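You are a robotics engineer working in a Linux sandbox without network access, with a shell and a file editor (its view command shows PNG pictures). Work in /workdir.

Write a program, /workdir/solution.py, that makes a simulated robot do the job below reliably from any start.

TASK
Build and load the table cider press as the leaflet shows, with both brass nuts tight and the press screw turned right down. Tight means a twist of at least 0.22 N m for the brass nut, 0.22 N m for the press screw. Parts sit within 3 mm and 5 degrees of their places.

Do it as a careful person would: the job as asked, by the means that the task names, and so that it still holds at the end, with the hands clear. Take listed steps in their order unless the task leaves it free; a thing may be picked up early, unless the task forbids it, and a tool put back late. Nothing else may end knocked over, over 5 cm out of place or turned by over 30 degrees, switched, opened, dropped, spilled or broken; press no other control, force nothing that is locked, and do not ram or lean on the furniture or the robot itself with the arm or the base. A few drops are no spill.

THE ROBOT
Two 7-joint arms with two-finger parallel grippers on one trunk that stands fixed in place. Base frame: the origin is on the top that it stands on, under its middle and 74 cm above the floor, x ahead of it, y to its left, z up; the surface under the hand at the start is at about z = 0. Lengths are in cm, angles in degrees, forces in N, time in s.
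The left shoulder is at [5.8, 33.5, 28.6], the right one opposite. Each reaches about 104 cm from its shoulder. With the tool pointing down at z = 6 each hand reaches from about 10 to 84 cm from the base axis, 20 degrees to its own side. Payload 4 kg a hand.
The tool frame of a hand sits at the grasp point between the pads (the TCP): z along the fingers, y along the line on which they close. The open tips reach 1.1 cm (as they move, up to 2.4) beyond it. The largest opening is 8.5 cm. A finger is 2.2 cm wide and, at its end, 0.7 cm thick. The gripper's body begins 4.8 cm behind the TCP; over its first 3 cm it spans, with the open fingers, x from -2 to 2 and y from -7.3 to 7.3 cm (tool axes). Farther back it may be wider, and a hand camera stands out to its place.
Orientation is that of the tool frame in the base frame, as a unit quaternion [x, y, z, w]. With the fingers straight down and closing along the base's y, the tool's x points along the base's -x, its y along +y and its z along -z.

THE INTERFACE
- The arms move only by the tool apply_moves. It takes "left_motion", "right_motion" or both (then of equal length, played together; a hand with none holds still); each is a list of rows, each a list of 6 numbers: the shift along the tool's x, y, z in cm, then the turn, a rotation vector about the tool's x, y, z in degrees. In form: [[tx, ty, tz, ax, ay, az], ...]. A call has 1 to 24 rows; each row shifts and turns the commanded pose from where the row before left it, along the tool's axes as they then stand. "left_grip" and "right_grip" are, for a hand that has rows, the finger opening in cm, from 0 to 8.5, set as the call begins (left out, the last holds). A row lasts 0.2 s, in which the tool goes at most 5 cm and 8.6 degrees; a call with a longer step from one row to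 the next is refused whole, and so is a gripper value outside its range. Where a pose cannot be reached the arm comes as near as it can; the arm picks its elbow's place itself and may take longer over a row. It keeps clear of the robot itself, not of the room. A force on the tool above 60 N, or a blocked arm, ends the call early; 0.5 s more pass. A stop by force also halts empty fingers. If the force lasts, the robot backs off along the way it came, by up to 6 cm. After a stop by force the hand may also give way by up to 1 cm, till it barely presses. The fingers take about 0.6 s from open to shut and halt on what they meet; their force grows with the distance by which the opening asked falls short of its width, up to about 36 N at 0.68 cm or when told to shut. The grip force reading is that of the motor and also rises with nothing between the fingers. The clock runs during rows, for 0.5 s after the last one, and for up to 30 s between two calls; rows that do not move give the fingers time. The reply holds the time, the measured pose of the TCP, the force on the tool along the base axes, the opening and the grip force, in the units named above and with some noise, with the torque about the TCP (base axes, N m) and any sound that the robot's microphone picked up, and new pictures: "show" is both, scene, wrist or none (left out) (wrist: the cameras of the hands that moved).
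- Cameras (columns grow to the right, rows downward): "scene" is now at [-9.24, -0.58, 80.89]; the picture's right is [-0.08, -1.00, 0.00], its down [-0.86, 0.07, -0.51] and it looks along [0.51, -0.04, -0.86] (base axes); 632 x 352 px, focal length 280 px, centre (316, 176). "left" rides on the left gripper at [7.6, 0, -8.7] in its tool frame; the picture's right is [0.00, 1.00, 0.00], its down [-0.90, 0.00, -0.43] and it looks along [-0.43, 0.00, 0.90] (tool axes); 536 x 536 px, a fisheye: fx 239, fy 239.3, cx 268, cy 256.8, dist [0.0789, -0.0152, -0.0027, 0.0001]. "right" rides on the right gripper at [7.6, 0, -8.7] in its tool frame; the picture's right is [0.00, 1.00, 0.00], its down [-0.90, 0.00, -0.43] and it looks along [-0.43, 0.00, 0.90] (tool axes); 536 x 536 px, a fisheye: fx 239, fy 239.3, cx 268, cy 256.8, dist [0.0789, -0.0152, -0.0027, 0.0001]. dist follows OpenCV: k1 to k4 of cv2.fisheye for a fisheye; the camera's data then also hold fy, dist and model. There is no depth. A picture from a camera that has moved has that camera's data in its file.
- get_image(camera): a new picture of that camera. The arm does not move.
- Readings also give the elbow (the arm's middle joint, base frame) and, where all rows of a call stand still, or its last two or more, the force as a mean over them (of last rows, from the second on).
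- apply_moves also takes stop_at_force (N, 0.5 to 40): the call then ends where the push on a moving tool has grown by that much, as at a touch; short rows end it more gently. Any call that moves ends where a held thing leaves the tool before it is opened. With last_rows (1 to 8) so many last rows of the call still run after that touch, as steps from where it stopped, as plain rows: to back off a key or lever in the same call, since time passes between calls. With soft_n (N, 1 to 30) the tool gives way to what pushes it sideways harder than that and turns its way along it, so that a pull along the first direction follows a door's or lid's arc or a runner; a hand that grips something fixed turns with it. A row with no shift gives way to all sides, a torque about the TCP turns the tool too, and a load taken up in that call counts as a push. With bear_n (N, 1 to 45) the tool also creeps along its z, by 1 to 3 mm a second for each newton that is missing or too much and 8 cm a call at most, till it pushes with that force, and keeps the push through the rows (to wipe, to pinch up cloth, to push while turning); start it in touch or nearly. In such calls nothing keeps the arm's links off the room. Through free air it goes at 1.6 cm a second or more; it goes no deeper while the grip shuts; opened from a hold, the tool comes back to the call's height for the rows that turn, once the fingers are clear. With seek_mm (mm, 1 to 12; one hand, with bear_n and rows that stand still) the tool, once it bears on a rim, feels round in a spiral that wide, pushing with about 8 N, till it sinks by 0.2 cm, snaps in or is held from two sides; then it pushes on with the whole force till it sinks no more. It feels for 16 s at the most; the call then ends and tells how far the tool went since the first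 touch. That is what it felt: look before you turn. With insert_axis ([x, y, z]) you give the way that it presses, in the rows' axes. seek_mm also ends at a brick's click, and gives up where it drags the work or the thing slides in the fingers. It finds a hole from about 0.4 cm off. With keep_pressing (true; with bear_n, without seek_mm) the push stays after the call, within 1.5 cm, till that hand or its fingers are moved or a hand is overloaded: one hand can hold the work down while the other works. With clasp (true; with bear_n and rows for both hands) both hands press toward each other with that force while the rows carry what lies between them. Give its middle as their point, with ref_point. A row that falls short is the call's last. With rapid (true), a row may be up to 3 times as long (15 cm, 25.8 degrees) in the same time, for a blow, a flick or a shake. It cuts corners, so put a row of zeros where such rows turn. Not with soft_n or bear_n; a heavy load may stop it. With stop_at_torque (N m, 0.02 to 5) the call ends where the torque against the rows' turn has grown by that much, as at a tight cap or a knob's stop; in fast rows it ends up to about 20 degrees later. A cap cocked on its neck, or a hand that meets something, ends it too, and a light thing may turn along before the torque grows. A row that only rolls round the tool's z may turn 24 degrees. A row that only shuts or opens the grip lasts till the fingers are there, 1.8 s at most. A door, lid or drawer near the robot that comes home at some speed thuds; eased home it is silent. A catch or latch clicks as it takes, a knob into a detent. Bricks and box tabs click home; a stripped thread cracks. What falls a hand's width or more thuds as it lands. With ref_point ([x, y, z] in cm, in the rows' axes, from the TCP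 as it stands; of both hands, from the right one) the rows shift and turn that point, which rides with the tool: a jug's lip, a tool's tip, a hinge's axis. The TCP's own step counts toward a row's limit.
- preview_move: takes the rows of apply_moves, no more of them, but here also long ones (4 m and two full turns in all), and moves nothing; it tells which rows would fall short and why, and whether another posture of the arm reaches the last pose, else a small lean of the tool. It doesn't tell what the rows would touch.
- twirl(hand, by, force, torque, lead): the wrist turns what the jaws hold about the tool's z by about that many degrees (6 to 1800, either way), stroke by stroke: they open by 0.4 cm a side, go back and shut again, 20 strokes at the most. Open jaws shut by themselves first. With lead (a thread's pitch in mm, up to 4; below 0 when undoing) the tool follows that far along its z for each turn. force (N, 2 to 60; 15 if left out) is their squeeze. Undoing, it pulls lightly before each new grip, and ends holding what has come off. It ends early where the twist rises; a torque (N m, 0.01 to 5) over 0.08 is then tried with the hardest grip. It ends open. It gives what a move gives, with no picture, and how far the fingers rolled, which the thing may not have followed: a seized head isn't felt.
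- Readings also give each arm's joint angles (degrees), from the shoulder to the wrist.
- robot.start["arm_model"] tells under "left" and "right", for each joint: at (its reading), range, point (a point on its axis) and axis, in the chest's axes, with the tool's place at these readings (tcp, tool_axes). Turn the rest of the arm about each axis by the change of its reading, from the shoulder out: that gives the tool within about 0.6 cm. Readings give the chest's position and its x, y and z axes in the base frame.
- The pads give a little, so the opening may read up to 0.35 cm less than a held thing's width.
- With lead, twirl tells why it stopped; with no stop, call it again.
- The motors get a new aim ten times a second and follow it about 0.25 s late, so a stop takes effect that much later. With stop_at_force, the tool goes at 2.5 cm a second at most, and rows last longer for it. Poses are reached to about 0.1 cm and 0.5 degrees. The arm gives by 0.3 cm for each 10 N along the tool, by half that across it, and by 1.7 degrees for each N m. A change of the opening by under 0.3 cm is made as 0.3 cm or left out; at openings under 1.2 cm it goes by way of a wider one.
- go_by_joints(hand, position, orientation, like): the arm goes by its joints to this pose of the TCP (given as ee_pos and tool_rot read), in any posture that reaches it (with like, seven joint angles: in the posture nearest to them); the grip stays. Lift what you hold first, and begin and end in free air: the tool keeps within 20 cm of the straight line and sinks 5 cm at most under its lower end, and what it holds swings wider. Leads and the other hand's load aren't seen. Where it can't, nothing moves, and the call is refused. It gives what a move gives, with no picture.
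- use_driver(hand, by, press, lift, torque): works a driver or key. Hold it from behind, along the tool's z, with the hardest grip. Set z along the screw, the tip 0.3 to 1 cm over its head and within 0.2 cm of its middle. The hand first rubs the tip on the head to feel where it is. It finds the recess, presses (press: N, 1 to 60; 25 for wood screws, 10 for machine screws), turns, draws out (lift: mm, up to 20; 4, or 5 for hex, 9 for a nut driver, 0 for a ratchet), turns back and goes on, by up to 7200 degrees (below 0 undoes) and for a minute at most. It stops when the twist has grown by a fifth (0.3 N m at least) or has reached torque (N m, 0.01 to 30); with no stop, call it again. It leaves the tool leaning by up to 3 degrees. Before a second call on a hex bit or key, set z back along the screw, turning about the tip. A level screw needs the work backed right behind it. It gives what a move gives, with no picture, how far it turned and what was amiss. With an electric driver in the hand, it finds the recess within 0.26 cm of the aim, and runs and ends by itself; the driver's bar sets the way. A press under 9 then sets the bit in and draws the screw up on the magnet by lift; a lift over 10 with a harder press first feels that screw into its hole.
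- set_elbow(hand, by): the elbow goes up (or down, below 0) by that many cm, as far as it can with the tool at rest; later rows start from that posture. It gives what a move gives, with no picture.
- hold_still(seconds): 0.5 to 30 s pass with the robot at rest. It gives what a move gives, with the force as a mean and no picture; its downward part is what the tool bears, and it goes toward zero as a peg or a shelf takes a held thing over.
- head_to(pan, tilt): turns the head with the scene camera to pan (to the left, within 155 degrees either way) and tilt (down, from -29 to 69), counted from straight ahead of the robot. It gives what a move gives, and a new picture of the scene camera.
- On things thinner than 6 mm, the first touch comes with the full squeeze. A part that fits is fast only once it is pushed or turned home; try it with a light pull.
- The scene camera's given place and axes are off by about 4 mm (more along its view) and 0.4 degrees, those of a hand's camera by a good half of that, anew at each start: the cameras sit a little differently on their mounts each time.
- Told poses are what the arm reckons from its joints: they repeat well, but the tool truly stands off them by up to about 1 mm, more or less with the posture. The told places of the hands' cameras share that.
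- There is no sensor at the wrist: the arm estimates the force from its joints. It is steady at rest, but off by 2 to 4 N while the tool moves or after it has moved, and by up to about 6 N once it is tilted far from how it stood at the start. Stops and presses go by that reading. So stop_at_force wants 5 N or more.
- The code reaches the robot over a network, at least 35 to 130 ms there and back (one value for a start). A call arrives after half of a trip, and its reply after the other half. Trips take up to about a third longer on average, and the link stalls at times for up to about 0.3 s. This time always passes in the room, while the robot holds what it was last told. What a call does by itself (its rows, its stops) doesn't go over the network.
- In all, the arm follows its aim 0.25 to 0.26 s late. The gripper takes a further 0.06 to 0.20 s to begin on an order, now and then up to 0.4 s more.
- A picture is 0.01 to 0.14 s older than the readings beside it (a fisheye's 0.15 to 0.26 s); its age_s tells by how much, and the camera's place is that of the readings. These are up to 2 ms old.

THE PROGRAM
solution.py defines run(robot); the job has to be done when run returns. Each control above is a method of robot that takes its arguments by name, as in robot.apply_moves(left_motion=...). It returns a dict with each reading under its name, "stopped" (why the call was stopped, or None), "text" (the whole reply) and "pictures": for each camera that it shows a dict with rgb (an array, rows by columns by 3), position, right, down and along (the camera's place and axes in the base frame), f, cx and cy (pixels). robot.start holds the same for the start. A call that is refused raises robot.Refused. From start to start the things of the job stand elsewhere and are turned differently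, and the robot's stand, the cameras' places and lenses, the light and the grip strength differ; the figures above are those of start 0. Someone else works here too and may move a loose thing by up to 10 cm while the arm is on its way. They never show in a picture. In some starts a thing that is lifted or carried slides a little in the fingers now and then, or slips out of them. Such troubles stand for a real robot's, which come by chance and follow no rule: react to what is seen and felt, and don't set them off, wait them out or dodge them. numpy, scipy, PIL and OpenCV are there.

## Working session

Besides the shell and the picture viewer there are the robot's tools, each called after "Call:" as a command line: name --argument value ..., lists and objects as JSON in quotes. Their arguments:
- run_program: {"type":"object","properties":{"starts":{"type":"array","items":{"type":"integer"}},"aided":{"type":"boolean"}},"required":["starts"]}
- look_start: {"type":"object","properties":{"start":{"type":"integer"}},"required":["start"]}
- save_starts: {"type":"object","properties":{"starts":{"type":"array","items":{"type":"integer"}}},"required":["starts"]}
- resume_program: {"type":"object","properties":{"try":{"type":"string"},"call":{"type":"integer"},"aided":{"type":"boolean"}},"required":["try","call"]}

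Start 0 reads:
time: 0.0
left_ee_pos: [41.83, 19.21, 30.02]
left_tool_rot: [-0.001, 1.0, -0.001, 0.0]
left_ft_force: [0.0, 0.0, 0.0]
left_ft_torque: [0.0, 0.0, 0.0]
left_opening: 8.51
left_finger_force: 0.1
left_joint angles: [-21.7, 19.6, -57.7, 93.8, 17.0, 75.9, 141.2]
left_elbow: [18.28, 38.82, 68.4]
right_ee_pos: [42.52, -17.5, 31.78]
right_tool_rot: [-0.001, 1.0, 0.0, 0.0]
right_ft_force: [0.0, 0.0, 0.0]
right_ft_torque: [0.0, 0.0, 0.0]
right_opening: 8.51
right_finger_force: 0.1
right_joint angles: [-7.6, 16.4, -40.3, 89.4, 10.7, 78.2, 146.3]
right_elbow: [17.31, -35.19, 69.1]
chest position: [0.0, 0.0, 28.59]
chest axes: [[1.0, 0.0004, 0.0], [-0.0004, 1.0, 0.0], [0.0, 0.0, 1.0]]
head pan, tilt: [-4.9, 59.4]
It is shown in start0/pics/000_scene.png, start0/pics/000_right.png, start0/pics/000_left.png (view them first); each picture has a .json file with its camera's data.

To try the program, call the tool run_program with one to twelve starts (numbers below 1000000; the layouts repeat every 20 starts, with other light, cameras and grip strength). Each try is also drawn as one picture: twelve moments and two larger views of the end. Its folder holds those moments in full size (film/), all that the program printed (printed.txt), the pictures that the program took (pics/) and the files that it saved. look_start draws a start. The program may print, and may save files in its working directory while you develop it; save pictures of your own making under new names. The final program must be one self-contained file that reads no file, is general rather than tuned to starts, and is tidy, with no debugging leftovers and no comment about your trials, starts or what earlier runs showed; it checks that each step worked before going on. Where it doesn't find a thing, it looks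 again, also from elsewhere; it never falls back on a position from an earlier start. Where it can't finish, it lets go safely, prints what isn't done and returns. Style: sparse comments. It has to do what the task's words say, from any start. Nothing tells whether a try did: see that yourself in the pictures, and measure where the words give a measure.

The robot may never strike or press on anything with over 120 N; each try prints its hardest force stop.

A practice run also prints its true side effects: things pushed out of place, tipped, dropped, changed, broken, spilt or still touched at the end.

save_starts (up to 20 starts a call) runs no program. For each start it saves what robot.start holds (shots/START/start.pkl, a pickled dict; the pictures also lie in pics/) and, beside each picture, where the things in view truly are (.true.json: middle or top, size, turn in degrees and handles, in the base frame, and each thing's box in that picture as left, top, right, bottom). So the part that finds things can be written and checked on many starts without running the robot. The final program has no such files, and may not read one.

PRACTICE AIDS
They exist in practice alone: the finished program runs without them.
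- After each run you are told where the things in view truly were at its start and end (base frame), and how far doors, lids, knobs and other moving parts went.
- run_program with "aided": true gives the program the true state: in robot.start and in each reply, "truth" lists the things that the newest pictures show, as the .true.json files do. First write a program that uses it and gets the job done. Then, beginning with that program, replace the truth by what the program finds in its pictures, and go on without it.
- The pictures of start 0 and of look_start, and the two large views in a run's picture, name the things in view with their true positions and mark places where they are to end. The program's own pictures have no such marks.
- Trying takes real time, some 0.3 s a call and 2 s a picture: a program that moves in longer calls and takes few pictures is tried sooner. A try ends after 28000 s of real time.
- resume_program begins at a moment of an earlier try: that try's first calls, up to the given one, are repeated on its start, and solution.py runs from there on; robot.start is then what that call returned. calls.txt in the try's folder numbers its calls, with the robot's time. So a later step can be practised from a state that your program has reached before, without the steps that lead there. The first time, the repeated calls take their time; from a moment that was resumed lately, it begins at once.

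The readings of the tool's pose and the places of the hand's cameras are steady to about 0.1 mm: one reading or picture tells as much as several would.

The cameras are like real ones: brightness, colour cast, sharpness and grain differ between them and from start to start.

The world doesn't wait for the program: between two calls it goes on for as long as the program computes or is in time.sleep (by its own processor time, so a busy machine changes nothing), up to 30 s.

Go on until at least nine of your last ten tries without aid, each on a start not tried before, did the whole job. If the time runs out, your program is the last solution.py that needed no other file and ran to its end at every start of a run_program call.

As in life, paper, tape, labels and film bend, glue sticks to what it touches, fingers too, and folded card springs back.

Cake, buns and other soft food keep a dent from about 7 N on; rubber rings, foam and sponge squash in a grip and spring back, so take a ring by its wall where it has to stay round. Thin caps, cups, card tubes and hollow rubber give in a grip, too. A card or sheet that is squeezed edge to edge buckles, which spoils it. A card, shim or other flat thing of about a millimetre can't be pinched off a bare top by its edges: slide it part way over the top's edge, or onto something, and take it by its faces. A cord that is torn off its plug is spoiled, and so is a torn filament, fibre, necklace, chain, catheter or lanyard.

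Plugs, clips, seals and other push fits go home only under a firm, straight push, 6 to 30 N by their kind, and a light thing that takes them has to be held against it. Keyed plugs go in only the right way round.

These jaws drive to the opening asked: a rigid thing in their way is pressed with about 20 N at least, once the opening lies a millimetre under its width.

```bash
cd /workdir; ls -laR . | head -60; nproc; free -g; python3 -c "import cv2, scipy, numpy; print(cv2.__version__, scipy.__version__, numpy.__version__)"
```

```text
.:
total 16
drwxr-xr-x  4 agent agent 4096 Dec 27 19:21 .
drwxr-xr-x 22 root  root  4096 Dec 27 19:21 ..
drwxr-xr-x  2 agent agent 4096 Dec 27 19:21 pics
drwxr-xr-x  3 agent agent 4096 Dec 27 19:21 start0

./pics:
total 8
drwxr-xr-x 2 agent agent 4096 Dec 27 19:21 .
drwxr-xr-x 4 agent agent 4096 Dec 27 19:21 ..

./start0:
total 12
drwxr-xr-x 3 agent agent 4096 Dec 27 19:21 .
drwxr-xr-x 4 agent agent 4096 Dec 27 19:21 ..
drwxr-xr-x 2 agent agent 4096 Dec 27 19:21 pics

./start0/pics:
total 1244
drwxr-xr-x 2 agent agent   4096 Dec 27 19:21 .
drwxr-xr-x 3 agent agent   4096 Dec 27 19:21 ..
-rw-r--r-- 1 agent agent    269 Jan  1  1970 000_left.json
-rw-r--r-- 1 agent agent 428840 Jan  1  1970 000_left.png
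-rw-r--r-- 1 agent agent    271 Jan  1  1970 000_right.json
-rw-r--r-- 1 agent agent 449037 Jan  1  1970 000_right.png
-rw-r--r-- 1 agent agent    194 Jan  1  1970 000_scene.json
-rw-r--r-- 1 agent agent 371236 Jan  1  1970 000_scene.png
2
               total        used        free      shared  buff/cache   available
Mem:               3           0           3           0           0           3
Swap:              0           0           0
4.12.0 1.16.1 2.3.5
```

View /workdir/start0/pics/000_scene.png

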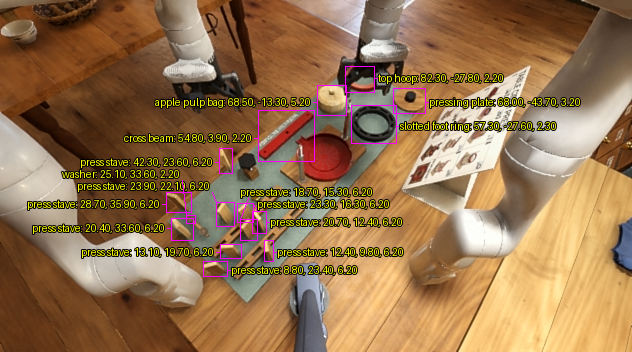

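View /workdir/start0/pics/000_right.png

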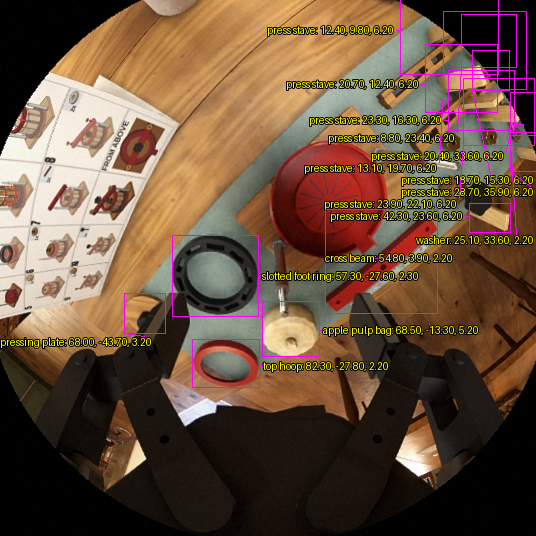

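View /workdir/start0/pics/000_left.png

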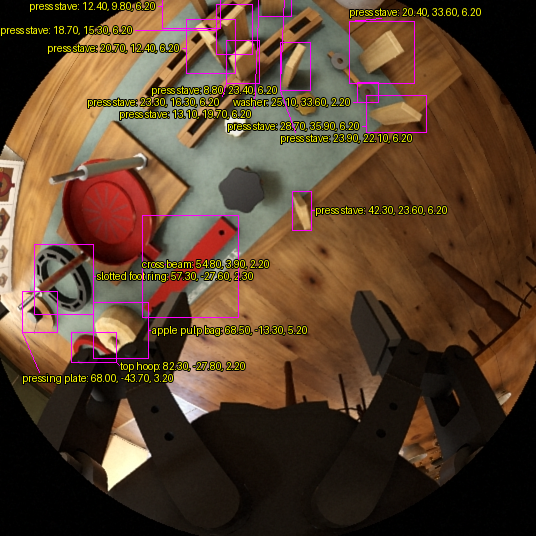

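Call:
save_starts --starts '[0,1,2,3,4,5,6,7,8,9,10,11,12,13,14,15,16,17,18,19]'

```text
shots/0: start.pkl, pics/000_scene.true.json, pics/000_right.true.json, pics/000_left.true.json
shots/1: start.pkl, pics/000_scene.true.json, pics/000_right.true.json, pics/000_left.true.json
shots/2: start.pkl, pics/000_scene.true.json, pics/000_right.true.json, pics/000_left.true.json
shots/3: start.pkl, pics/000_scene.true.json, pics/000_right.true.json, pics/000_left.true.json
shots/4: start.pkl, pics/000_scene.true.json, pics/000_right.true.json, pics/000_left.true.json
shots/5: start.pkl, pics/000_scene.true.json, pics/000_right.true.json, pics/000_left.true.json
shots/6: start.pkl, pics/000_scene.true.json, pics/000_right.true.json, pics/000_left.true.json
shots/7: start.pkl, pics/000_scene.true.json, pics/000_right.true.json, pics/000_left.true.json
shots/8: start.pkl, pics/000_scene.true.json, pics/000_right.true.json, pics/000_left.true.json
shots/9: start.pkl, pics/000_scene.true.json, pics/000_right.true.json, pics/000_left.true.json
shots/10: start.pkl, pics/000_scene.true.json, pics/000_right.true.json, pics/000_left.true.json
shots/11: start.pkl, pics/000_scene.true.json, pics/000_right.true.json, pics/000_left.true.json
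shots/12: start.pkl, pics/000_scene.true.json, pics/000_right.true.json, pics/000_left.true.json
shots/13: start.pkl, pics/000_scene.true.json, pics/000_right.true.json, pics/000_left.true.json
shots/14: start.pkl, pics/000_scene.true.json, pics/000_right.true.json, pics/000_left.true.json
shots/15: start.pkl, pics/000_scene.true.json, pics/000_right.true.json, pics/000_left.true.json
shots/16: start.pkl, pics/000_scene.true.json, pics/000_right.true.json, pics/000_left.true.json
shots/17: start.pkl, pics/000_scene.true.json, pics/000_right.true.json, pics/000_left.true.json
shots/18: start.pkl, pics/000_scene.true.json, pics/000_right.true.json, pics/000_left.true.json
shots/19: start.pkl, pics/000_scene.true.json, pics/000_right.true.json, pics/000_left.true.json
```

Call:
look_start --start 1

```text
time: 0.0
left_ee_pos: [37.32, 26.89, 34.29]
left_tool_rot: [-0.001, 1.0, 0.0, 0.0]
left_ft_force: [0.0, 0.0, 0.0]
left_ft_torque: [0.0, 0.0, 0.0]
left_opening: 8.52
left_finger_force: 0.0
left_joint angles: [1.9, 1.6, -9.1, 98.3, 0.2, 80.1, 168.8]
left_elbow: [7.1, 33.5, 70.62]
right_ee_pos: [44.82, -10.19, 27.19]
right_tool_rot: [-0.001, 1.0, 0.0, 0.001]
right_ft_force: [0.0, 0.0, 0.0]
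right_ft_torque: [0.0, 0.0, 0.0]
right_opening: 8.52
right_finger_force: 0.1
right_joint angles: [9.8, 24.1, -30.4, 86.2, 12.5, 73.1, 138.4]
right_elbow: [22.69, -30.69, 67.1]
chest position: [-0.02, -0.02, 28.57]
chest axes: [[1.0, 0.0004, 0.0], [-0.0004, 1.0, 0.0], [0.0, 0.0, 1.0]]
head pan, tilt: [6.7, 53.9]
pictures: runs/002_start1/pics/000_scene.png, runs/002_start1/pics/000_right.png, runs/002_start1/pics/000_left.png
```

```bash
cd /workdir; cat shots/0/pics/000_scene.true.json; echo; cat shots/0/pics/000_left.json; echo; python3 -c "
import pickle
d=pickle.load(open('shots/0/start.pkl','rb'))
for k,v in d.items():
    if k=='pictures':
        for kk,vv in v.items(): print(kk,{a:(b if a!='rgb' else b.shape) for a,b in vv.items()})
    else: print(k,v)
"; pip list 2>/dev/null
```

```text
{"time_s": 0.0, "things": [{"name": "slotted foot ring", "centre": [57.3, -27.6, 2.3], "size": [15.3, 16.1, 2.2], "yaw": 135.0, "tilt": 0, "foot_top_z": [1.2, 3.4], "box": [351, 105, 396, 143]}, {"name": "press stave", "centre": [20.4, 33.6, 6.2], "size": [0.9, 3.0, 10.0], "yaw": -55.0, "tilt": 0, "foot_top_z": [1.2, 11.2], "box": [171, 218, 193, 240]}, {"name": "press stave", "centre": [8.8, 23.4, 6.2], "size": [0.9, 3.0, 10.0], "yaw": 12.0, "tilt": 0, "foot_top_z": [1.2, 11.2], "box": [203, 261, 227, 276]}, {"name": "press stave", "centre": [23.3, 16.3, 6.2], "size": [0.9, 3.0, 10.0], "yaw": -135.0, "tilt": 0, "foot_top_z": [1.2, 11.2], "box": [237, 203, 253, 222]}, {"name": "press stave", "centre": [13.1, 19.7, 6.2], "size": [0.9, 3.0, 10.0], "yaw": 0.0, "tilt": 0, "foot_top_z": [1.2, 11.2], "box": [220, 244, 241, 258]}, {"name": "press stave", "centre": [18.7, 15.3, 6.2], "size": [0.9, 3.0, 10.0], "yaw": -129.0, "tilt": 0, "foot_top_z": [1.2, 11.2], "box": [240, 219, 257, 240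]}, {"name": "press stave", "centre": [42.3, 23.6, 6.2], "size": [0.9, 3.0, 10.0], "yaw": -75.0, "tilt": 0, "foot_top_z": [1.2, 11.2], "box": [219, 148, 232, 173]}, {"name": "press stave", "centre": [28.7, 35.9, 6.2], "size": [0.9, 3.0, 10.0], "yaw": 158.0, "tilt": 0, "foot_top_z": [1.2, 11.2], "box": [166, 192, 191, 212]}, {"name": "press stave", "centre": [23.9, 22.1, 6.2], "size": [0.9, 3.0, 10.0], "yaw": -118.0, "tilt": 0, "foot_top_z": [1.2, 11.2], "box": [216, 202, 234, 226]}, {"name": "press stave", "centre": [20.7, 12.4, 6.2], "size": [0.9, 3.0, 10.0], "yaw": 124.0, "tilt": 0, "foot_top_z": [1.2, 11.2], "box": [252, 211, 266, 233]}, {"name": "press stave", "centre": [12.4, 9.8, 6.2], "size": [0.9, 3.0, 10.0], "yaw": -86.0, "tilt": 0, "foot_top_z": [1.2, 11.2], "box": [264, 240, 273, 261]}, {"name": "top hoop", "centre": [82.3, -27.8, 2.2], "size": [15.8, 15.8, 2.0], "yaw": -129.0, "tilt": 0, "foot_top_z": [1.2, 3.2], "box": [345, 66, 374, 92]}, {"name": "apple pulp bag", "centre": [68.5, -13.3, 5.2], "size": [11.0, 11.0, 7.9], "yaw": 135.0, "tilt": 0, "foot_top_z": [1.2, 9.1], "box": [317, 85, 346, 115]}, {"name": "pressing plate", "centre": [68.0, -43.7, 3.2], "size": [11.8, 11.8, 3.9], "yaw": 86.0, "tilt": 0, "foot_top_z": [1.2, 5.1], "box": [393, 88, 425, 113]}, {"name": "cross beam", "centre": [54.8, 3.9, 2.2], "size": [25.4, 3.4, 2.0], "yaw": 135.0, "tilt": 0, "foot_top_z": [1.2, 3.2], "box": [258, 110, 314, 161]}, {"name": "washer", "centre": [25.1, 33.6, 2.2], "size": [2.6, 2.6, 0.4], "yaw": 135.0, "tilt": 0, "foot_top_z": [2.0, 2.4], "box": [186, 215, 195, 223]}]}
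{"position": [34.29, 19.21, 38.65], "right": [-0.0023, 1.0, 0.0004], "down": [0.9021, 0.0019, 0.4316], "along": [0.4316, 0.0013, -0.9021], "f": 239.0, "cx": 268.0, "cy": 256.8, "fy": 239.3, "dist": [0.0789, -0.0152, -0.0027, 0.0001], "model": "fisheye", "age_s": 0.226}
stopped None
text time: 0.0
left_ee_pos: [41.83, 19.21, 30.02]
left_tool_rot: [-0.001, 1.0, -0.001, 0.0]
left_ft_force: [0.0, 0.0, 0.0]
left_ft_torque: [0.0, 0.0, 0.0]
left_opening: 8.51
left_finger_force: 0.1
left_joint angles: [-21.7, 19.6, -57.7, 93.8, 17.0, 75.9, 141.2]
left_elbow: [18.28, 38.82, 68.4]
right_ee_pos: [42.52, -17.5, 31.78]
right_tool_rot: [-0.001, 1.0, 0.0, 0.0]
right_ft_force: [0.0, 0.0, 0.0]
right_ft_torque: [0.0, 0.0, 0.0]
right_opening: 8.51
right_finger_force: 0.1
right_joint angles: [-7.6, 16.4, -40.3, 89.4, 10.7, 78.2, 146.3]
right_elbow: [17.31, -35.19, 69.1]
chest position: [0.0, 0.0, 28.59]
chest axes: [[1.0, 0.0004, 0.0], [-0.0004, 1.0, 0.0], [0.0, 0.0, 1.0]]
head pan, tilt: [-4.9, 59.4]
time 0.0
left_ee_pos [41.83, 19.21, 30.02]
left_tool_rot [-0.001, 1.0, -0.001, 0.0]
left_ft_force [0.0, 0.0, 0.0]
left_ft_torque [0.0, 0.0, 0.0]
left_opening 8.51
left_finger_force 0.1
left_joint angles [-21.7, 19.6, -57.7, 93.8, 17.0, 75.9, 141.2]
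left_elbow [18.28, 38.82, 68.4]
right_ee_pos [42.52, -17.5, 31.78]
right_tool_rot [-0.001, 1.0, 0.0, 0.0]
right_ft_force [0.0, 0.0, 0.0]
right_ft_torque [0.0, 0.0, 0.0]
right_opening 8.51
right_finger_force 0.1
right_joint angles [-7.6, 16.4, -40.3, 89.4, 10.7, 78.2, 146.3]
right_elbow [17.31, -35.19, 69.1]
chest position [0.0, 0.0, 28.59]
chest axes [[1.0, 0.0004, 0.0], [-0.0004, 1.0, 0.0], [0.0, 0.0, 1.0]]
head pan, tilt [-4.9, 59.4]
scene {'position': array([-9.24, -0.58, 80.89]), 'right': array([-0.0842, -0.9964,  0.    ]), 'down': array([-0.858 ,  0.0725, -0.5085]), 'along': array([ 0.5067, -0.0428, -0.861 ]), 'f': 279.6, 'cx': 316.0, 'cy': 176.0, 'age_s': 0.104, 'rgb': (352, 632, 3)}
right {'position': array([ 34.93, -17.51,  40.38]), 'right': array([-4.0e-04,  1.0e+00,  1.7e-03]), 'down': array([ 9.026e-01, -4.000e-04,  4.303e-01]), 'along': array([ 0.4303,  0.0017, -0.9026]), 'f': 239.0, 'cx': 268.0, 'cy': 256.8, 'fy': 239.3, 'dist': array([ 0.0789, -0.0152, -0.0027,  0.0001]), 'model': 'fisheye', 'age_s': 0.167, 'rgb': (536, 536, 3)}
left {'position': array([34.29, 19.21, 38.65]), 'right': array([-2.3e-03,  1.0e+00,  4.0e-04]), 'down': array([0.9021, 0.0019, 0.4316]), 'along': array([ 0.4316,  0.0013, -0.9021]), 'f': 239.0, 'cx': 268.0, 'cy': 256.8, 'fy': 239.3, 'dist': array([ 0.0789, -0.0152, -0.0027,  0.0001]), 'model': 'fisheye', 'age_s': 0.226, 'rgb': (536, 536, 3)}
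arm_model {'left': {'at': [-21.7, 19.65, -57.74, 93.82, 17.03, 75.94, 141.17], 'range': [[-175.0, 175.0], [-126.0, 126.0], [-175.0, 175.0], [2.0, 145.0], [-175.0, 175.0], [-117.0, 117.0], [-175.0, 175.0]], 'point': [[6.0, 33.0, -12.83], [5.8, 33.5, 0.0], [12.14, 36.71, 19.82], [18.36, 38.82, 39.81], [33.8, 25.67, 34.95], [41.81, 19.22, 32.39], [41.81, 19.19, 15.65]], 'axis': [[0.0, 0.0, -1.0], [-0.3697, 0.9291, 0.0], [0.3124, 0.1243, 0.9418], [0.5427, 0.7903, -0.2843], [0.7571, -0.6069, -0.2417], [0.6254, 0.7803, -0.0002], [0.0009, -0.0009, -1.0]], 'slides': [False, False, False, False, False, False, False], 'tcp': [41.82, 19.18, 1.44], 'tool_axes': [[-1.0, -0.0021, -0.0009], [-0.0021, 1.0, -0.0009], [0.0009, -0.0009, -1.0]]}, 'right': {'at': [-7.56, 16.38, -40.26, 89.4, 10.69, 78.16, 146.28], 'range': [[-175.0, 175.0], [-126.0, 126.0], [-175.0, 175.0], [2.0, 145.0], [-175.0, 175.0], [-117.0, 117.0], [-175.0, 175.0]], 'point': [[6.0, -33.0, -12.83], [5.93, -33.53, 0.0], [11.73, -34.95, 20.19], [17.28, -35.19, 40.49], [33.91, -23.32, 36.33], [42.52, -17.54, 34.16], [42.51, -17.52, 17.41]], 'axis': [[0.0, 0.0, 1.0], [0.1316, 0.9913, 0.0], [-0.2796, 0.0371, -0.9594], [-0.5143, 0.838, 0.1823], [-0.8137, -0.5439, 0.2051], [-0.5556, 0.8314, 0.0007], [0.0003, -0.0006, 1.0]], 'slides': [False, False, False, False, False, False, False], 'tcp': [42.5, -17.51, 3.21], 'tool_axes': [[-1.0, -0.0005, 0.0003], [-0.0005, 1.0, 0.0007], [-0.0003, 0.0006, -1.0]]}}
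```

View /workdir/runs/002_start1/pics/000_scene.png

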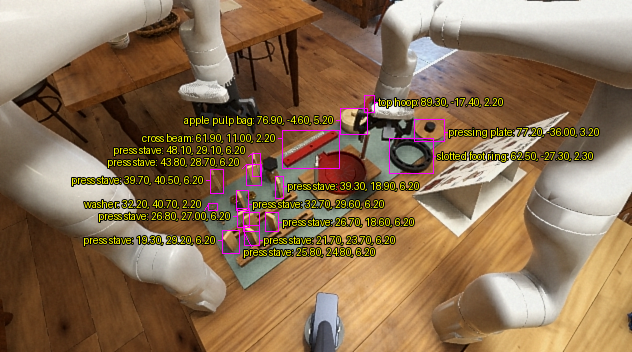

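```bash
cd /workdir; mkdir -p v; cat > mont.py <<'E'
import pickle,numpy as np,cv2
def L(i): return pickle.load(open(f'shots/{i}/start.pkl','rb'))
for k in range(0,20,4):
    ims=[L(i)['pictures']['scene']['rgb'] for i in range(k,k+4)]
    im=np.vstack([np.hstack(ims[:2]),np.hstack(ims[2:])])
    cv2.imwrite(f'v/sc{k}.png',cv2.resize(im[...,::-1],None,fx=1.5,fy=1.5,interpolation=cv2.INTER_CUBIC))
E
python3 mont.py
python3 - <<'E'
import json,collections
for i in range(20):
    seen={}
    for c in ('scene','left','right'):
        for t in json.load(open(f'/workdir/shots/{i}/pics/000_{c}.true.json'))['things']:
            seen[(t['name'],tuple(t['centre']))]=t
    print(i,collections.Counter(k[0] for k in seen))
    for k,t in seen.items():
        if k[0]!='press stave': print('   ',t['name'],t['centre'],t['size'],t['yaw'],t['tilt'],t['foot_top_z'],[x for x in t if x not in('name','centre','size','yaw','tilt','foot_top_z','box')])
    print('    staves',[(t['centre'][:2],t['yaw']) for k,t in seen.items() if k[0]=='press stave'], set((tuple(t['size']),t['tilt'],t['centre'][2]) for k,t in seen.items() if k[0]=='press stave'))
E
```

```text
0 Counter({'press stave': 10, 'slotted foot ring': 1, 'top hoop': 1, 'apple pulp bag': 1, 'pressing plate': 1, 'cross beam': 1, 'washer': 1})
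    slotted foot ring [57.3, -27.6, 2.3] [15.3, 16.1, 2.2] 135.0 0 [1.2, 3.4] []
    top hoop [82.3, -27.8, 2.2] [15.8, 15.8, 2.0] -129.0 0 [1.2, 3.2] []
    apple pulp bag [68.5, -13.3, 5.2] [11.0, 11.0, 7.9] 135.0 0 [1.2, 9.1] []
    pressing plate [68.0, -43.7, 3.2] [11.8, 11.8, 3.9] 86.0 0 [1.2, 5.1] []
    cross beam [54.8, 3.9, 2.2] [25.4, 3.4, 2.0] 135.0 0 [1.2, 3.2] []
    washer [25.1, 33.6, 2.2] [2.6, 2.6, 0.4] 135.0 0 [2.0, 2.4] []
    staves [([20.4, 33.6], -55.0), ([8.8, 23.4], 12.0), ([23.3, 16.3], -135.0), ([13.1, 19.7], 0.0), ([18.7, 15.3], -129.0), ([42.3, 23.6], -75.0), ([28.7, 35.9], 158.0), ([23.9, 22.1], -118.0), ([20.7, 12.4], 124.0), ([12.4, 9.8], -86.0)] {((0.9, 3.0, 10.0), 0, 6.2)}
1 Counter({'press stave': 10, 'slotted foot ring': 1, 'top hoop': 1, 'apple pulp bag': 1, 'pressing plate': 1, 'cross beam': 1, 'washer': 1})
    slotted foot ring [62.5, -27.3, 2.3] [15.3, 16.1, 2.2] -46.0 0 [1.2, 3.4] []
    top hoop [89.3, -17.4, 2.2] [15.8, 15.8, 2.0] -134.0 0 [1.2, 3.2] []
    apple pulp bag [76.9, -4.6, 5.2] [11.0, 11.0, 7.9] 33.0 0 [1.2, 9.1] []
    pressing plate [77.2, -36.0, 3.2] [11.8, 11.8, 3.9] -26.0 0 [1.2, 5.1] []
    cross beam [61.9, 11.0, 2.2] [25.4, 3.4, 2.0] 135.0 0 [1.2, 3.2] []
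    washer [32.2, 40.7, 2.2] [2.6, 2.6, 0.4] 135.0 0 [2.0, 2.4] []
    staves [([43.8, 28.7], 37.0), ([39.7, 40.5], -54.0), ([26.7, 18.6], -25.0), ([26.8, 27.0], -135.0), ([32.7, 29.6], 129.0), ([39.3, 18.9], -58.0), ([48.1, 29.1], -73.0), ([19.3, 29.2], -110.0), ([21.7, 23.7], -25.0), ([25.8, 24.8], 44.0)] {((0.9, 3.0, 10.0), 0, 6.2)}
2 Counter({'press stave': 10, 'slotted foot ring': 1, 'top hoop': 1, 'apple pulp bag': 1, 'pressing plate': 1, 'cross beam': 1, 'washer': 1})
    slotted foot ring [57.3, -27.6, 2.3] [15.3, 16.1, 2.2] 135.0 0 [1.2, 3.4] []
    top hoop [85.2, -25.6, 2.1] [15.8, 15.8, 2.0] -180.0 8 [0.0, 4.2] []
    apple pulp bag [68.5, -13.3, 5.2] [11.0, 11.0, 7.9] 135.0 0 [1.2, 9.1] []
    pressing plate [71.2, -45.2, 3.2] [11.8, 11.8, 3.9] 0.0 0 [1.2, 5.1] []
    cross beam [54.8, 3.9, 2.2] [25.4, 3.4, 2.0] 135.0 0 [1.2, 3.2] []
    washer [25.1, 33.6, 2.2] [2.6, 2.6, 0.4] 135.0 0 [2.0, 2.4] []
    staves [([33.0, 31.9], 139.0), ([38.3, 9.7], 60.0), ([11.6, 21.2], 25.0), ([14.5, 22.3], -133.0), ([19.5, 12.0], -130.0), ([23.0, 9.6], -67.0), ([32.5, 18.3], 45.0), ([16.7, 27.6], -67.0), ([13.4, 13.5], -135.0), ([23.8, 25.5], -110.0)] {((0.9, 3.0, 10.0), 0, 6.2)}
3 Counter({'press stave': 10, 'slotted foot ring': 1, 'top hoop': 1, 'apple pulp bag': 1, 'pressing plate': 1, 'cross beam': 1, 'washer': 1})
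    slotted foot ring [57.3, -27.6, 2.3] [15.3, 16.1, 2.2] 135.0 0 [1.2, 3.4] []
    top hoop [79.2, -26.2, 2.2] [15.8, 15.8, 2.0] 135.0 0 [1.2, 3.2] []
    apple pulp bag [68.4, -13.3, 5.2] [11.0, 11.0, 7.9] 135.0 0 [1.2, 9.1] []
    pressing plate [71.1, -43.4, 3.2] [11.8, 11.8, 3.9] 57.0 0 [1.2, 5.1] []
    cross beam [54.8, 3.9, 2.2] [25.4, 3.4, 2.0] 135.0 0 [1.2, 3.2] []
    washer [25.1, 33.6, 2.2] [2.6, 2.6, 0.4] 135.0 0 [2.0, 2.4] []
    staves [([10.4, 8.8], -40.0), ([29.4, 34.6], 35.0), ([13.9, 18.8], 147.0), ([17.2, 17.5], 100.0), ([19.4, 24.7], 124.0), ([33.0, 21.1], -41.0), ([46.8, 19.4], 11.0), ([22.3, 21.7], -44.0), ([9.9, 13.0], -127.0), ([11.8, 21.7], -56.0)] {((0.9, 3.0, 10.0), 0, 6.2)}
4 Counter({'press stave': 10, 'slotted foot ring': 1, 'top hoop': 1, 'apple pulp bag': 1, 'pressing plate': 1, 'cross beam': 1, 'washer': 1})
    slotted foot ring [57.3, -27.6, 2.3] [15.3, 16.1, 2.2] 135.0 0 [1.2, 3.4] []
    top hoop [82.3, -28.3, 2.2] [15.8, 15.8, 2.0] 134.0 0 [1.2, 3.2] []
    apple pulp bag [69.2, -12.1, 5.2] [11.0, 11.0, 7.9] -40.0 0 [1.2, 9.1] []
    pressing plate [71.3, -47.6, 3.0] [11.8, 11.8, 3.9] 13.0 11 [-0.5, 6.5] []
    cross beam [54.8, 3.9, 2.2] [25.4, 3.4, 2.0] 135.0 0 [1.2, 3.2] []
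    washer [25.1, 33.6, 2.2] [2.6, 2.6, 0.4] 135.0 0 [2.0, 2.4] []
    staves [([37.2, 24.2], -136.0), ([7.8, 11.2], 174.0), ([14.4, 7.3], -150.0), ([25.9, 21.2], 3.0), ([16.8, 15.0], -36.0), ([15.2, -6.3], -47.0), ([31.1, 34.2], -133.0), ([17.0, 9.9], -135.0), ([12.9, 22.1], 24.0), ([9.8, 17.1], -135.0)] {((0.9, 3.0, 10.0), 90, 0.5), ((0.9, 3.0, 10.0), 0, 6.2)}
5 Counter({'press stave': 10, 'slotted foot ring': 1, 'top hoop': 1, 'apple pulp bag': 1, 'pressing plate': 1, 'cross beam': 1, 'washer': 1})
    slotted foot ring [53.2, -30.8, 2.3] [15.3, 16.1, 2.2] -127.0 0 [1.2, 3.4] []
    top hoop [79.2, -26.2, 2.2] [15.8, 15.8, 2.0] 135.0 0 [1.2, 3.2] []
    apple pulp bag [68.4, -13.3, 5.2] [11.0, 11.0, 7.9] 135.0 0 [1.2, 9.1] []
    pressing plate [69.2, -44.5, 3.2] [11.8, 11.8, 3.9] 112.0 0 [1.2, 5.1] []
    cross beam [52.5, 7.4, 2.2] [25.4, 3.4, 2.0] 127.0 0 [1.2, 3.2] []
    washer [25.1, 33.6, 2.2] [2.6, 2.6, 0.4] 135.0 0 [2.0, 2.4] []
    staves [([25.5, -2.5], -42.0), ([33.7, 5.9], -46.0), ([11.9, 10.6], 35.0), ([13.5, 18.6], 130.0), ([27.3, 26.3], -115.0), ([21.7, -0.8], 64.0), ([8.1, -0.8], -50.0), ([4.7, 17.0], 26.0), ([17.3, 15.8], 126.0), ([34.1, 26.9], 84.0)] {((0.9, 3.0, 10.0), 90, 1.5), ((0.9, 3.0, 10.0), 0, 6.2)}
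6 Counter({'press stave': 10, 'slotted foot ring': 1, 'top hoop': 1, 'apple pulp bag': 1, 'pressing plate': 1, 'cross beam': 1, 'washer': 1})
    slotted foot ring [57.3, -27.6, 2.3] [15.3, 16.1, 2.2] 135.0 0 [1.2, 3.4] []
    top hoop [79.2, -26.1, 2.2] [15.8, 15.8, 2.0] 135.0 0 [1.2, 3.2] []
    apple pulp bag [68.5, -13.3, 5.2] [11.0, 11.0, 7.9] 135.0 0 [1.2, 9.1] []
    pressing plate [66.4, -46.4, 3.2] [11.8, 11.8, 3.9] -105.0 0 [1.2, 5.1] []
    cross beam [54.8, 3.9, 2.2] [25.4, 3.4, 2.0] 135.0 0 [1.2, 3.2] []
    washer [25.1, 33.6, 2.2] [2.6, 2.6, 0.4] 135.0 0 [2.0, 2.4] []
    staves [([27.2, 7.2], 163.0), ([19.7, 1.5], -70.0), ([14.3, 19.0], 90.0), ([12.6, 23.2], 31.0), ([7.0, 14.6], 33.0), ([43.8, 20.3], 110.0), ([25.5, -1.2], 98.0), ([19.0, 14.6], 6.0), ([17.0, 26.9], 4.0), ([32.2, 29.1], -99.0)] {((0.9, 3.0, 10.0), 0, 6.2)}
7 Counter({'press stave': 10, 'slotted foot ring': 1, 'top hoop': 1, 'apple pulp bag': 1, 'pressing plate': 1, 'cross beam': 1, 'washer': 1})
    slotted foot ring [57.3, -27.6, 2.3] [15.3, 16.1, 2.2] 135.0 0 [1.2, 3.4] []
    top hoop [86.1, -27.2, 2.0] [15.8, 15.8, 2.0] -31.0 7 [-0.3, 4.3] []
    apple pulp bag [68.5, -13.3, 5.2] [11.0, 11.0, 7.9] 135.0 0 [1.2, 9.1] []
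    pressing plate [73.3, -45.7, 3.0] [11.8, 11.8, 3.9] -73.0 11 [-0.4, 6.4] []
    cross beam [54.8, 3.9, 2.2] [25.4, 3.4, 2.0] 135.0 0 [1.2, 3.2] []
    washer [25.1, 33.6, 2.2] [2.6, 2.6, 0.4] 135.0 0 [2.0, 2.4] []
    staves [([18.2, 32.0], -15.0), ([28.1, 2.6], 47.0), ([9.1, 14.1], 54.0), ([15.5, 17.6], -149.0), ([22.3, 23.3], -15.0), ([18.2, -11.6], -29.0), ([31.2, 19.3], 39.0), ([20.6, 12.9], 37.0), ([18.3, 25.3], -140.0), ([27.7, 26.7], 110.0)] {((0.9, 3.0, 10.0), 90, 0.5), ((0.9, 3.0, 10.0), 0, 6.2)}
8 Counter({'press stave': 10, 'slotted foot ring': 1, 'top hoop': 1, 'apple pulp bag': 1, 'pressing plate': 1, 'cross beam': 1, 'washer': 1})
    slotted foot ring [57.3, -27.6, 2.3] [15.3, 16.1, 2.2] 135.0 0 [1.2, 3.4] []
    top hoop [83.2, -31.2, 2.2] [15.8, 15.8, 2.0] -142.0 0 [1.2, 3.2] []
    apple pulp bag [68.7, -14.2, 5.2] [11.0, 11.0, 7.9] 108.0 0 [1.2, 9.1] []
    pressing plate [67.5, -41.9, 3.2] [11.8, 11.8, 3.9] 157.0 0 [1.2, 5.1] []
    cross beam [58.6, 6.9, 2.2] [25.4, 3.4, 2.0] -43.0 0 [1.2, 3.2] []
    washer [25.1, 33.6, 2.2] [2.6, 2.6, 0.4] 135.0 0 [2.0, 2.4] []
    staves [([21.3, -0.9], -168.0), ([32.3, 4.3], -9.0), ([33.6, 28.5], 3.0), ([16.8, 26.6], -155.0), ([22.7, 23.8], -25.0), ([42.6, 21.6], 174.0), ([28.9, -10.7], 18.0), ([19.3, 11.7], 0.0), ([16.1, 17.4], -2.0), ([14.1, 21.8], -120.0)] {((0.9, 3.0, 10.0), 0, 6.2)}
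9 Counter({'press stave': 10, 'slotted foot ring': 1, 'top hoop': 1, 'apple pulp bag': 1, 'pressing plate': 1, 'cross beam': 1, 'washer': 1})
    slotted foot ring [54.4, -34.1, 2.3] [15.3, 16.1, 2.2] 47.0 0 [1.2, 3.4] []
    top hoop [84.6, -32.1, 2.2] [15.8, 15.8, 2.0] -112.0 0 [1.2, 3.2] []
    apple pulp bag [71.8, -10.8, 5.2] [11.0, 11.0, 7.9] 108.0 0 [1.2, 9.1] []
    pressing plate [67.1, -44.5, 3.2] [11.8, 11.8, 3.9] 134.0 0 [1.2, 5.1] []
    cross beam [54.8, 3.9, 2.2] [25.4, 3.4, 2.0] 135.0 0 [1.2, 3.2] []
    washer [25.1, 33.6, 2.2] [2.6, 2.6, 0.4] 135.0 0 [2.0, 2.4] []
    staves [([35.9, -17.8], 30.0), ([25.7, -3.5], -16.0), ([18.1, 27.3], 58.0), ([12.9, 18.7], -108.0), ([34.6, 28.7], 6.0), ([10.3, 2.0], 45.0), ([13.9, 37.8], -173.0), ([25.2, 22.9], 80.0), ([20.7, 12.4], 95.0), ([5.2, 16.4], -138.0)] {((0.9, 3.0, 10.0), 95, 1.1), ((0.9, 3.0, 10.0), 90, 0.5), ((0.9, 3.0, 10.0), 0, 6.2)}
10 Counter({'press stave': 10, 'slotted foot ring': 1, 'top hoop': 1, 'apple pulp bag': 1, 'pressing plate': 1, 'cross beam': 1, 'washer': 1})
    slotted foot ring [64.4, -20.5, 2.3] [15.3, 16.1, 2.2] 135.0 0 [1.2, 3.4] []
    top hoop [94.5, -23.5, 2.0] [15.8, 15.8, 2.0] 77.0 7 [-0.3, 4.2] []
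    apple pulp bag [75.5, -6.2, 5.2] [11.0, 11.0, 7.9] 135.0 0 [1.2, 9.1] []
    pressing plate [75.0, -35.9, 3.2] [11.8, 11.8, 3.9] -14.0 0 [1.2, 5.1] []
    cross beam [61.9, 11.0, 2.2] [25.4, 3.4, 2.0] 135.0 0 [1.2, 3.2] []
    washer [32.2, 40.7, 2.2] [2.6, 2.6, 0.4] 135.0 0 [2.0, 2.4] []
    staves [([21.9, 36.8], 61.0), ([17.9, 32.9], -30.0), ([26.2, 23.0], 0.0), ([31.9, 28.4], 158.0), ([19.4, 26.0], -103.0), ([35.0, -12.9], -150.0), ([40.7, 10.6], 124.0), ([29.4, 31.3], -75.0), ([20.4, 20.6], -135.0), ([17.8, 18.1], -3.0)] {((0.9, 3.0, 10.0), 90, 0.5), ((0.9, 3.0, 10.0), 0, 6.2)}
11 Counter({'press stave': 10, 'slotted foot ring': 1, 'top hoop': 1, 'apple pulp bag': 1, 'pressing plate': 1, 'cross beam': 1, 'washer': 1})
    slotted foot ring [57.3, -27.6, 2.3] [15.3, 16.1, 2.2] 135.0 0 [1.2, 3.4] []
    top hoop [79.2, -26.1, 2.2] [15.8, 15.8, 2.0] 135.0 0 [1.2, 3.2] []
    apple pulp bag [68.5, -13.3, 5.2] [11.0, 11.0, 7.9] 135.0 0 [1.2, 9.1] []
    pressing plate [73.5, -44.6, 3.1] [11.8, 11.8, 3.9] -31.0 12 [-0.3, 6.5] []
    cross beam [56.2, 8.9, 2.2] [25.4, 3.4, 2.0] -38.0 0 [1.2, 3.2] []
    washer [25.1, 33.6, 2.2] [2.6, 2.6, 0.4] 135.0 0 [2.0, 2.4] []
    staves [([30.5, 35.0], -106.0), ([44.3, 21.6], -38.0), ([29.1, 22.2], -61.0), ([18.2, 12.9], -76.0), ([30.0, 29.3], -147.0), ([33.2, 31.4], -66.0), ([18.7, -1.3], 24.0), ([13.1, 20.1], 4.0), ([13.4, 13.5], -135.0), ([5.9, 17.3], 26.0)] {((0.9, 3.0, 10.0), 0, 6.2)}
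12 Counter({'press stave': 10, 'slotted foot ring': 1, 'top hoop': 1, 'apple pulp bag': 1, 'pressing plate': 1, 'cross beam': 1, 'washer': 1})
    slotted foot ring [59.5, -23.7, 2.3] [15.3, 16.1, 2.2] -135.0 0 [1.2, 3.4] []
    top hoop [85.9, -30.1, 2.2] [15.8, 15.8, 2.0] -151.0 0 [1.2, 3.2] []
    apple pulp bag [72.1, -13.6, 5.2] [11.0, 11.0, 7.9] 121.0 0 [1.2, 9.1] []
    pressing plate [72.0, -44.1, 3.2] [11.8, 11.8, 3.9] 20.0 0 [1.2, 5.1] []
    cross beam [54.8, 3.9, 2.2] [25.4, 3.4, 2.0] 135.0 0 [1.2, 3.2] []
    washer [25.1, 33.6, 2.2] [2.6, 2.6, 0.4] 135.0 0 [2.0, 2.4] []
    staves [([29.6, 13.7], -120.0), ([12.8, 5.9], -164.0), ([23.3, 16.3], -135.0), ([18.5, 13.7], -119.0), ([23.8, 22.0], -6.0), ([26.9, 5.6], 102.0), ([6.1, 12.5], 46.0), ([11.2, 24.0], -168.0), ([15.3, 7.8], -147.0), ([31.3, 30.1], -91.0)] {((0.9, 3.0, 10.0), 0, 6.2)}
13 Counter({'press stave': 10, 'slotted foot ring': 1, 'top hoop': 1, 'apple pulp bag': 1, 'pressing plate': 1, 'cross beam': 1, 'washer': 1})
    slotted foot ring [57.3, -27.6, 2.3] [15.3, 16.1, 2.2] 135.0 0 [1.2, 3.4] []
    top hoop [79.2, -26.1, 2.2] [15.8, 15.8, 2.0] 135.0 0 [1.2, 3.2] []
    apple pulp bag [68.5, -13.3, 5.2] [11.0, 11.0, 7.9] 135.0 0 [1.2, 9.1] []
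    pressing plate [69.2, -44.2, 3.2] [11.8, 11.8, 3.9] -144.0 0 [1.2, 5.1] []
    cross beam [54.8, 3.9, 2.2] [25.4, 3.4, 2.0] 135.0 0 [1.2, 3.2] []
    washer [25.1, 33.6, 2.2] [2.6, 2.6, 0.4] 135.0 0 [2.0, 2.4] []
    staves [([49.8, 16.2], 54.0), ([13.4, 7.3], 162.0), ([23.3, 16.3], -135.0), ([15.5, 18.7], -177.0), ([26.5, 27.8], -44.0), ([28.3, 4.5], 165.0), ([37.9, 27.7], 1.0), ([22.5, 24.3], 143.0), ([18.7, 14.9], 136.0), ([10.0, 21.4], 16.0)] {((0.9, 3.0, 10.0), 0, 6.2)}
14 Counter({'press stave': 10, 'slotted foot ring': 1, 'top hoop': 1, 'apple pulp bag': 1, 'pressing plate': 1, 'cross beam': 1, 'washer': 1})
    slotted foot ring [57.3, -27.6, 2.3] [15.3, 16.1, 2.2] 135.0 0 [1.2, 3.4] []
    top hoop [83.7, -28.8, 2.2] [15.8, 15.8, 2.0] 129.0 0 [1.2, 3.2] []
    apple pulp bag [68.4, -13.3, 5.2] [11.0, 11.0, 7.9] 135.0 0 [1.2, 9.1] []
    pressing plate [67.9, -43.7, 3.2] [11.8, 11.8, 3.9] 119.0 0 [1.2, 5.1] []
    cross beam [54.8, 3.9, 2.2] [25.4, 3.4, 2.0] 135.0 0 [1.2, 3.2] []
    washer [25.1, 33.6, 2.2] [2.6, 2.6, 0.4] 135.0 0 [2.0, 2.4] []
    staves [([4.6, 14.6], 4.0), ([39.2, 11.5], -128.0), ([22.3, 22.3], 111.0), ([19.9, 15.3], 37.0), ([13.7, 9.9], 32.0), ([33.7, 14.5], -25.0), ([15.1, 2.8], 121.0), ([18.5, 25.1], 39.0), ([26.6, 19.7], -146.0), ([12.9, 18.8], 23.0)] {((0.9, 3.0, 10.0), 0, 6.2)}
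15 Counter({'press stave': 10, 'slotted foot ring': 1, 'top hoop': 1, 'apple pulp bag': 1, 'pressing plate': 1, 'cross beam': 1, 'washer': 1})
    slotted foot ring [57.3, -27.6, 2.3] [15.3, 16.1, 2.2] 135.0 0 [1.2, 3.4] []
    top hoop [79.2, -26.1, 2.2] [15.8, 15.8, 2.0] 135.0 0 [1.2, 3.2] []
    apple pulp bag [68.5, -13.3, 5.2] [11.0, 11.0, 7.9] 135.0 0 [1.2, 9.1] []
    pressing plate [67.0, -41.8, 3.2] [11.8, 11.8, 3.9] -143.0 0 [1.2, 5.1] []
    cross beam [54.8, 3.9, 2.2] [25.4, 3.4, 2.0] 135.0 0 [1.2, 3.2] []
    washer [25.1, 33.6, 2.2] [2.6, 2.6, 0.4] 135.0 0 [2.0, 2.4] []
    staves [([22.4, 12.1], 70.0), ([28.3, 19.5], 97.0), ([10.7, 11.9], -136.0), ([7.1, 14.3], 49.0), ([23.3, 21.5], 134.0), ([22.6, -2.7], -7.0), ([24.1, 7.2], -166.0), ([26.6, 26.7], 42.0), ([13.3, 7.9], 62.0), ([9.8, 17.1], -135.0)] {((0.9, 3.0, 10.0), 0, 6.2)}
16 Counter({'press stave': 10, 'slotted foot ring': 1, 'top hoop': 1, 'apple pulp bag': 1, 'pressing plate': 1, 'cross beam': 1, 'washer': 1})
    slotted foot ring [57.3, -27.6, 2.3] [15.3, 16.1, 2.2] 135.0 0 [1.2, 3.4] []
    top hoop [79.2, -26.1, 2.2] [15.8, 15.8, 2.0] 135.0 0 [1.2, 3.2] []
    apple pulp bag [68.5, -13.3, 5.2] [11.0, 11.0, 7.9] 135.0 0 [1.2, 9.1] []
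    pressing plate [67.0, -45.6, 3.2] [11.8, 11.8, 3.9] 141.0 0 [1.2, 5.1] []
    cross beam [54.8, 3.9, 2.2] [25.4, 3.4, 2.0] 135.0 0 [1.2, 3.2] []
    washer [25.1, 33.6, 2.2] [2.6, 2.6, 0.4] 135.0 0 [2.0, 2.4] []
    staves [([33.3, 14.7], -148.0), ([31.0, 5.2], -131.0), ([23.7, 23.1], -53.0), ([12.2, 19.6], -164.0), ([16.1, 23.5], -135.0), ([7.6, 12.1], -59.0), ([21.9, -2.1], -17.0), ([20.6, 13.7], -99.0), ([13.4, 13.5], -135.0), ([16.4, 17.1], -81.0)] {((0.9, 3.0, 10.0), 0, 6.2)}
17 Counter({'press stave': 10, 'slotted foot ring': 1, 'top hoop': 1, 'apple pulp bag': 1, 'pressing plate': 1, 'cross beam': 1, 'washer': 1})
    slotted foot ring [56.7, -29.7, 2.3] [15.3, 16.1, 2.2] -114.0 0 [1.2, 3.4] []
    top hoop [86.7, -27.9, 2.0] [15.8, 15.8, 2.0] 44.0 7 [-0.4, 4.3] []
    apple pulp bag [68.5, -13.3, 5.2] [11.0, 11.0, 7.9] 135.0 0 [1.2, 9.1] []
    pressing plate [72.2, -45.0, 3.2] [11.8, 11.8, 3.9] 158.0 0 [1.2, 5.1] []
    cross beam [54.8, 3.9, 2.2] [25.4, 3.4, 2.0] 135.0 0 [1.2, 3.2] []
    washer [25.1, 33.6, 2.2] [2.6, 2.6, 0.4] 135.0 0 [2.0, 2.4] []
    staves [([36.3, 29.0], -40.0), ([35.8, 8.2], -46.0), ([14.8, 16.0], -114.0), ([11.4, 23.5], 144.0), ([13.7, 8.2], -12.0), ([41.3, 22.8], -89.0), ([25.6, 10.2], -97.0), ([17.0, 9.9], -135.0), ([9.5, 12.2], -105.0), ([30.2, 33.0], -145.0)] {((0.9, 3.0, 10.0), 0, 6.2)}
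18 Counter({'press stave': 10, 'slotted foot ring': 1, 'top hoop': 1, 'apple pulp bag': 1, 'pressing plate': 1, 'cross beam': 1, 'washer': 1})
    slotted foot ring [60.8, -24.0, 2.3] [15.3, 16.1, 2.2] 135.0 0 [1.2, 3.4] []
    top hoop [86.3, -26.9, 2.2] [15.8, 15.8, 2.0] 14.0 0 [1.2, 3.2] []
    apple pulp bag [75.2, -10.2, 5.2] [11.0, 11.0, 7.9] -41.0 0 [1.2, 9.1] []
    pressing plate [73.1, -42.5, 3.2] [11.8, 11.8, 3.9] -132.0 0 [1.2, 5.1] []
    cross beam [58.3, 7.4, 2.2] [25.4, 3.4, 2.0] 135.0 0 [1.2, 3.2] []
    washer [28.6, 37.1, 2.2] [2.6, 2.6, 0.4] 135.0 0 [2.0, 2.4] []
    staves [([14.1, 26.1], -33.0), ([36.8, 34.8], 13.0), ([33.6, 25.8], 141.0), ([29.1, 24.2], 26.0), ([18.8, 21.1], -144.0), ([34.4, 21.4], -38.0), ([50.3, 21.9], -65.0), ([20.5, 13.4], -135.0), ([20.9, 17.3], 89.0), ([12.7, 16.1], 27.0)] {((0.9, 3.0, 10.0), 90, 1.7), ((0.9, 3.0, 10.0), 0, 6.2)}
19 Counter({'press stave': 10, 'slotted foot ring': 1, 'top hoop': 1, 'apple pulp bag': 1, 'pressing plate': 1, 'cross beam': 1, 'washer': 1})
    slotted foot ring [64.4, -20.5, 2.3] [15.3, 16.1, 2.2] 135.0 0 [1.2, 3.4] []
    top hoop [91.8, -24.6, 2.2] [15.8, 15.8, 2.0] -11.0 0 [1.2, 3.2] []
    apple pulp bag [75.5, -6.2, 5.2] [11.0, 11.0, 7.9] 135.0 0 [1.2, 9.1] []
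    pressing plate [72.7, -35.8, 3.2] [11.8, 11.8, 3.9] -35.0 0 [1.2, 5.1] []
    cross beam [55.4, 20.5, 2.2] [25.4, 3.4, 2.0] 121.0 0 [1.2, 3.2] []
    washer [32.2, 40.7, 2.2] [2.6, 2.6, 0.4] 135.0 0 [2.0, 2.4] []
    staves [([13.5, 7.3], 50.0), ([27.2, -5.4], 3.0), ([22.8, 24.3], 74.0), ([17.4, 19.1], 24.0), ([31.6, 27.4], -124.0), ([29.5, 17.3], -165.0), ([29.1, 8.4], -148.0), ([27.1, 31.1], 172.0), ([19.3, 29.2], -74.0), ([34.2, 35.2], 136.0)] {((0.9, 3.0, 10.0), 90, 0.5), ((0.9, 3.0, 10.0), 0, 6.2)}
```

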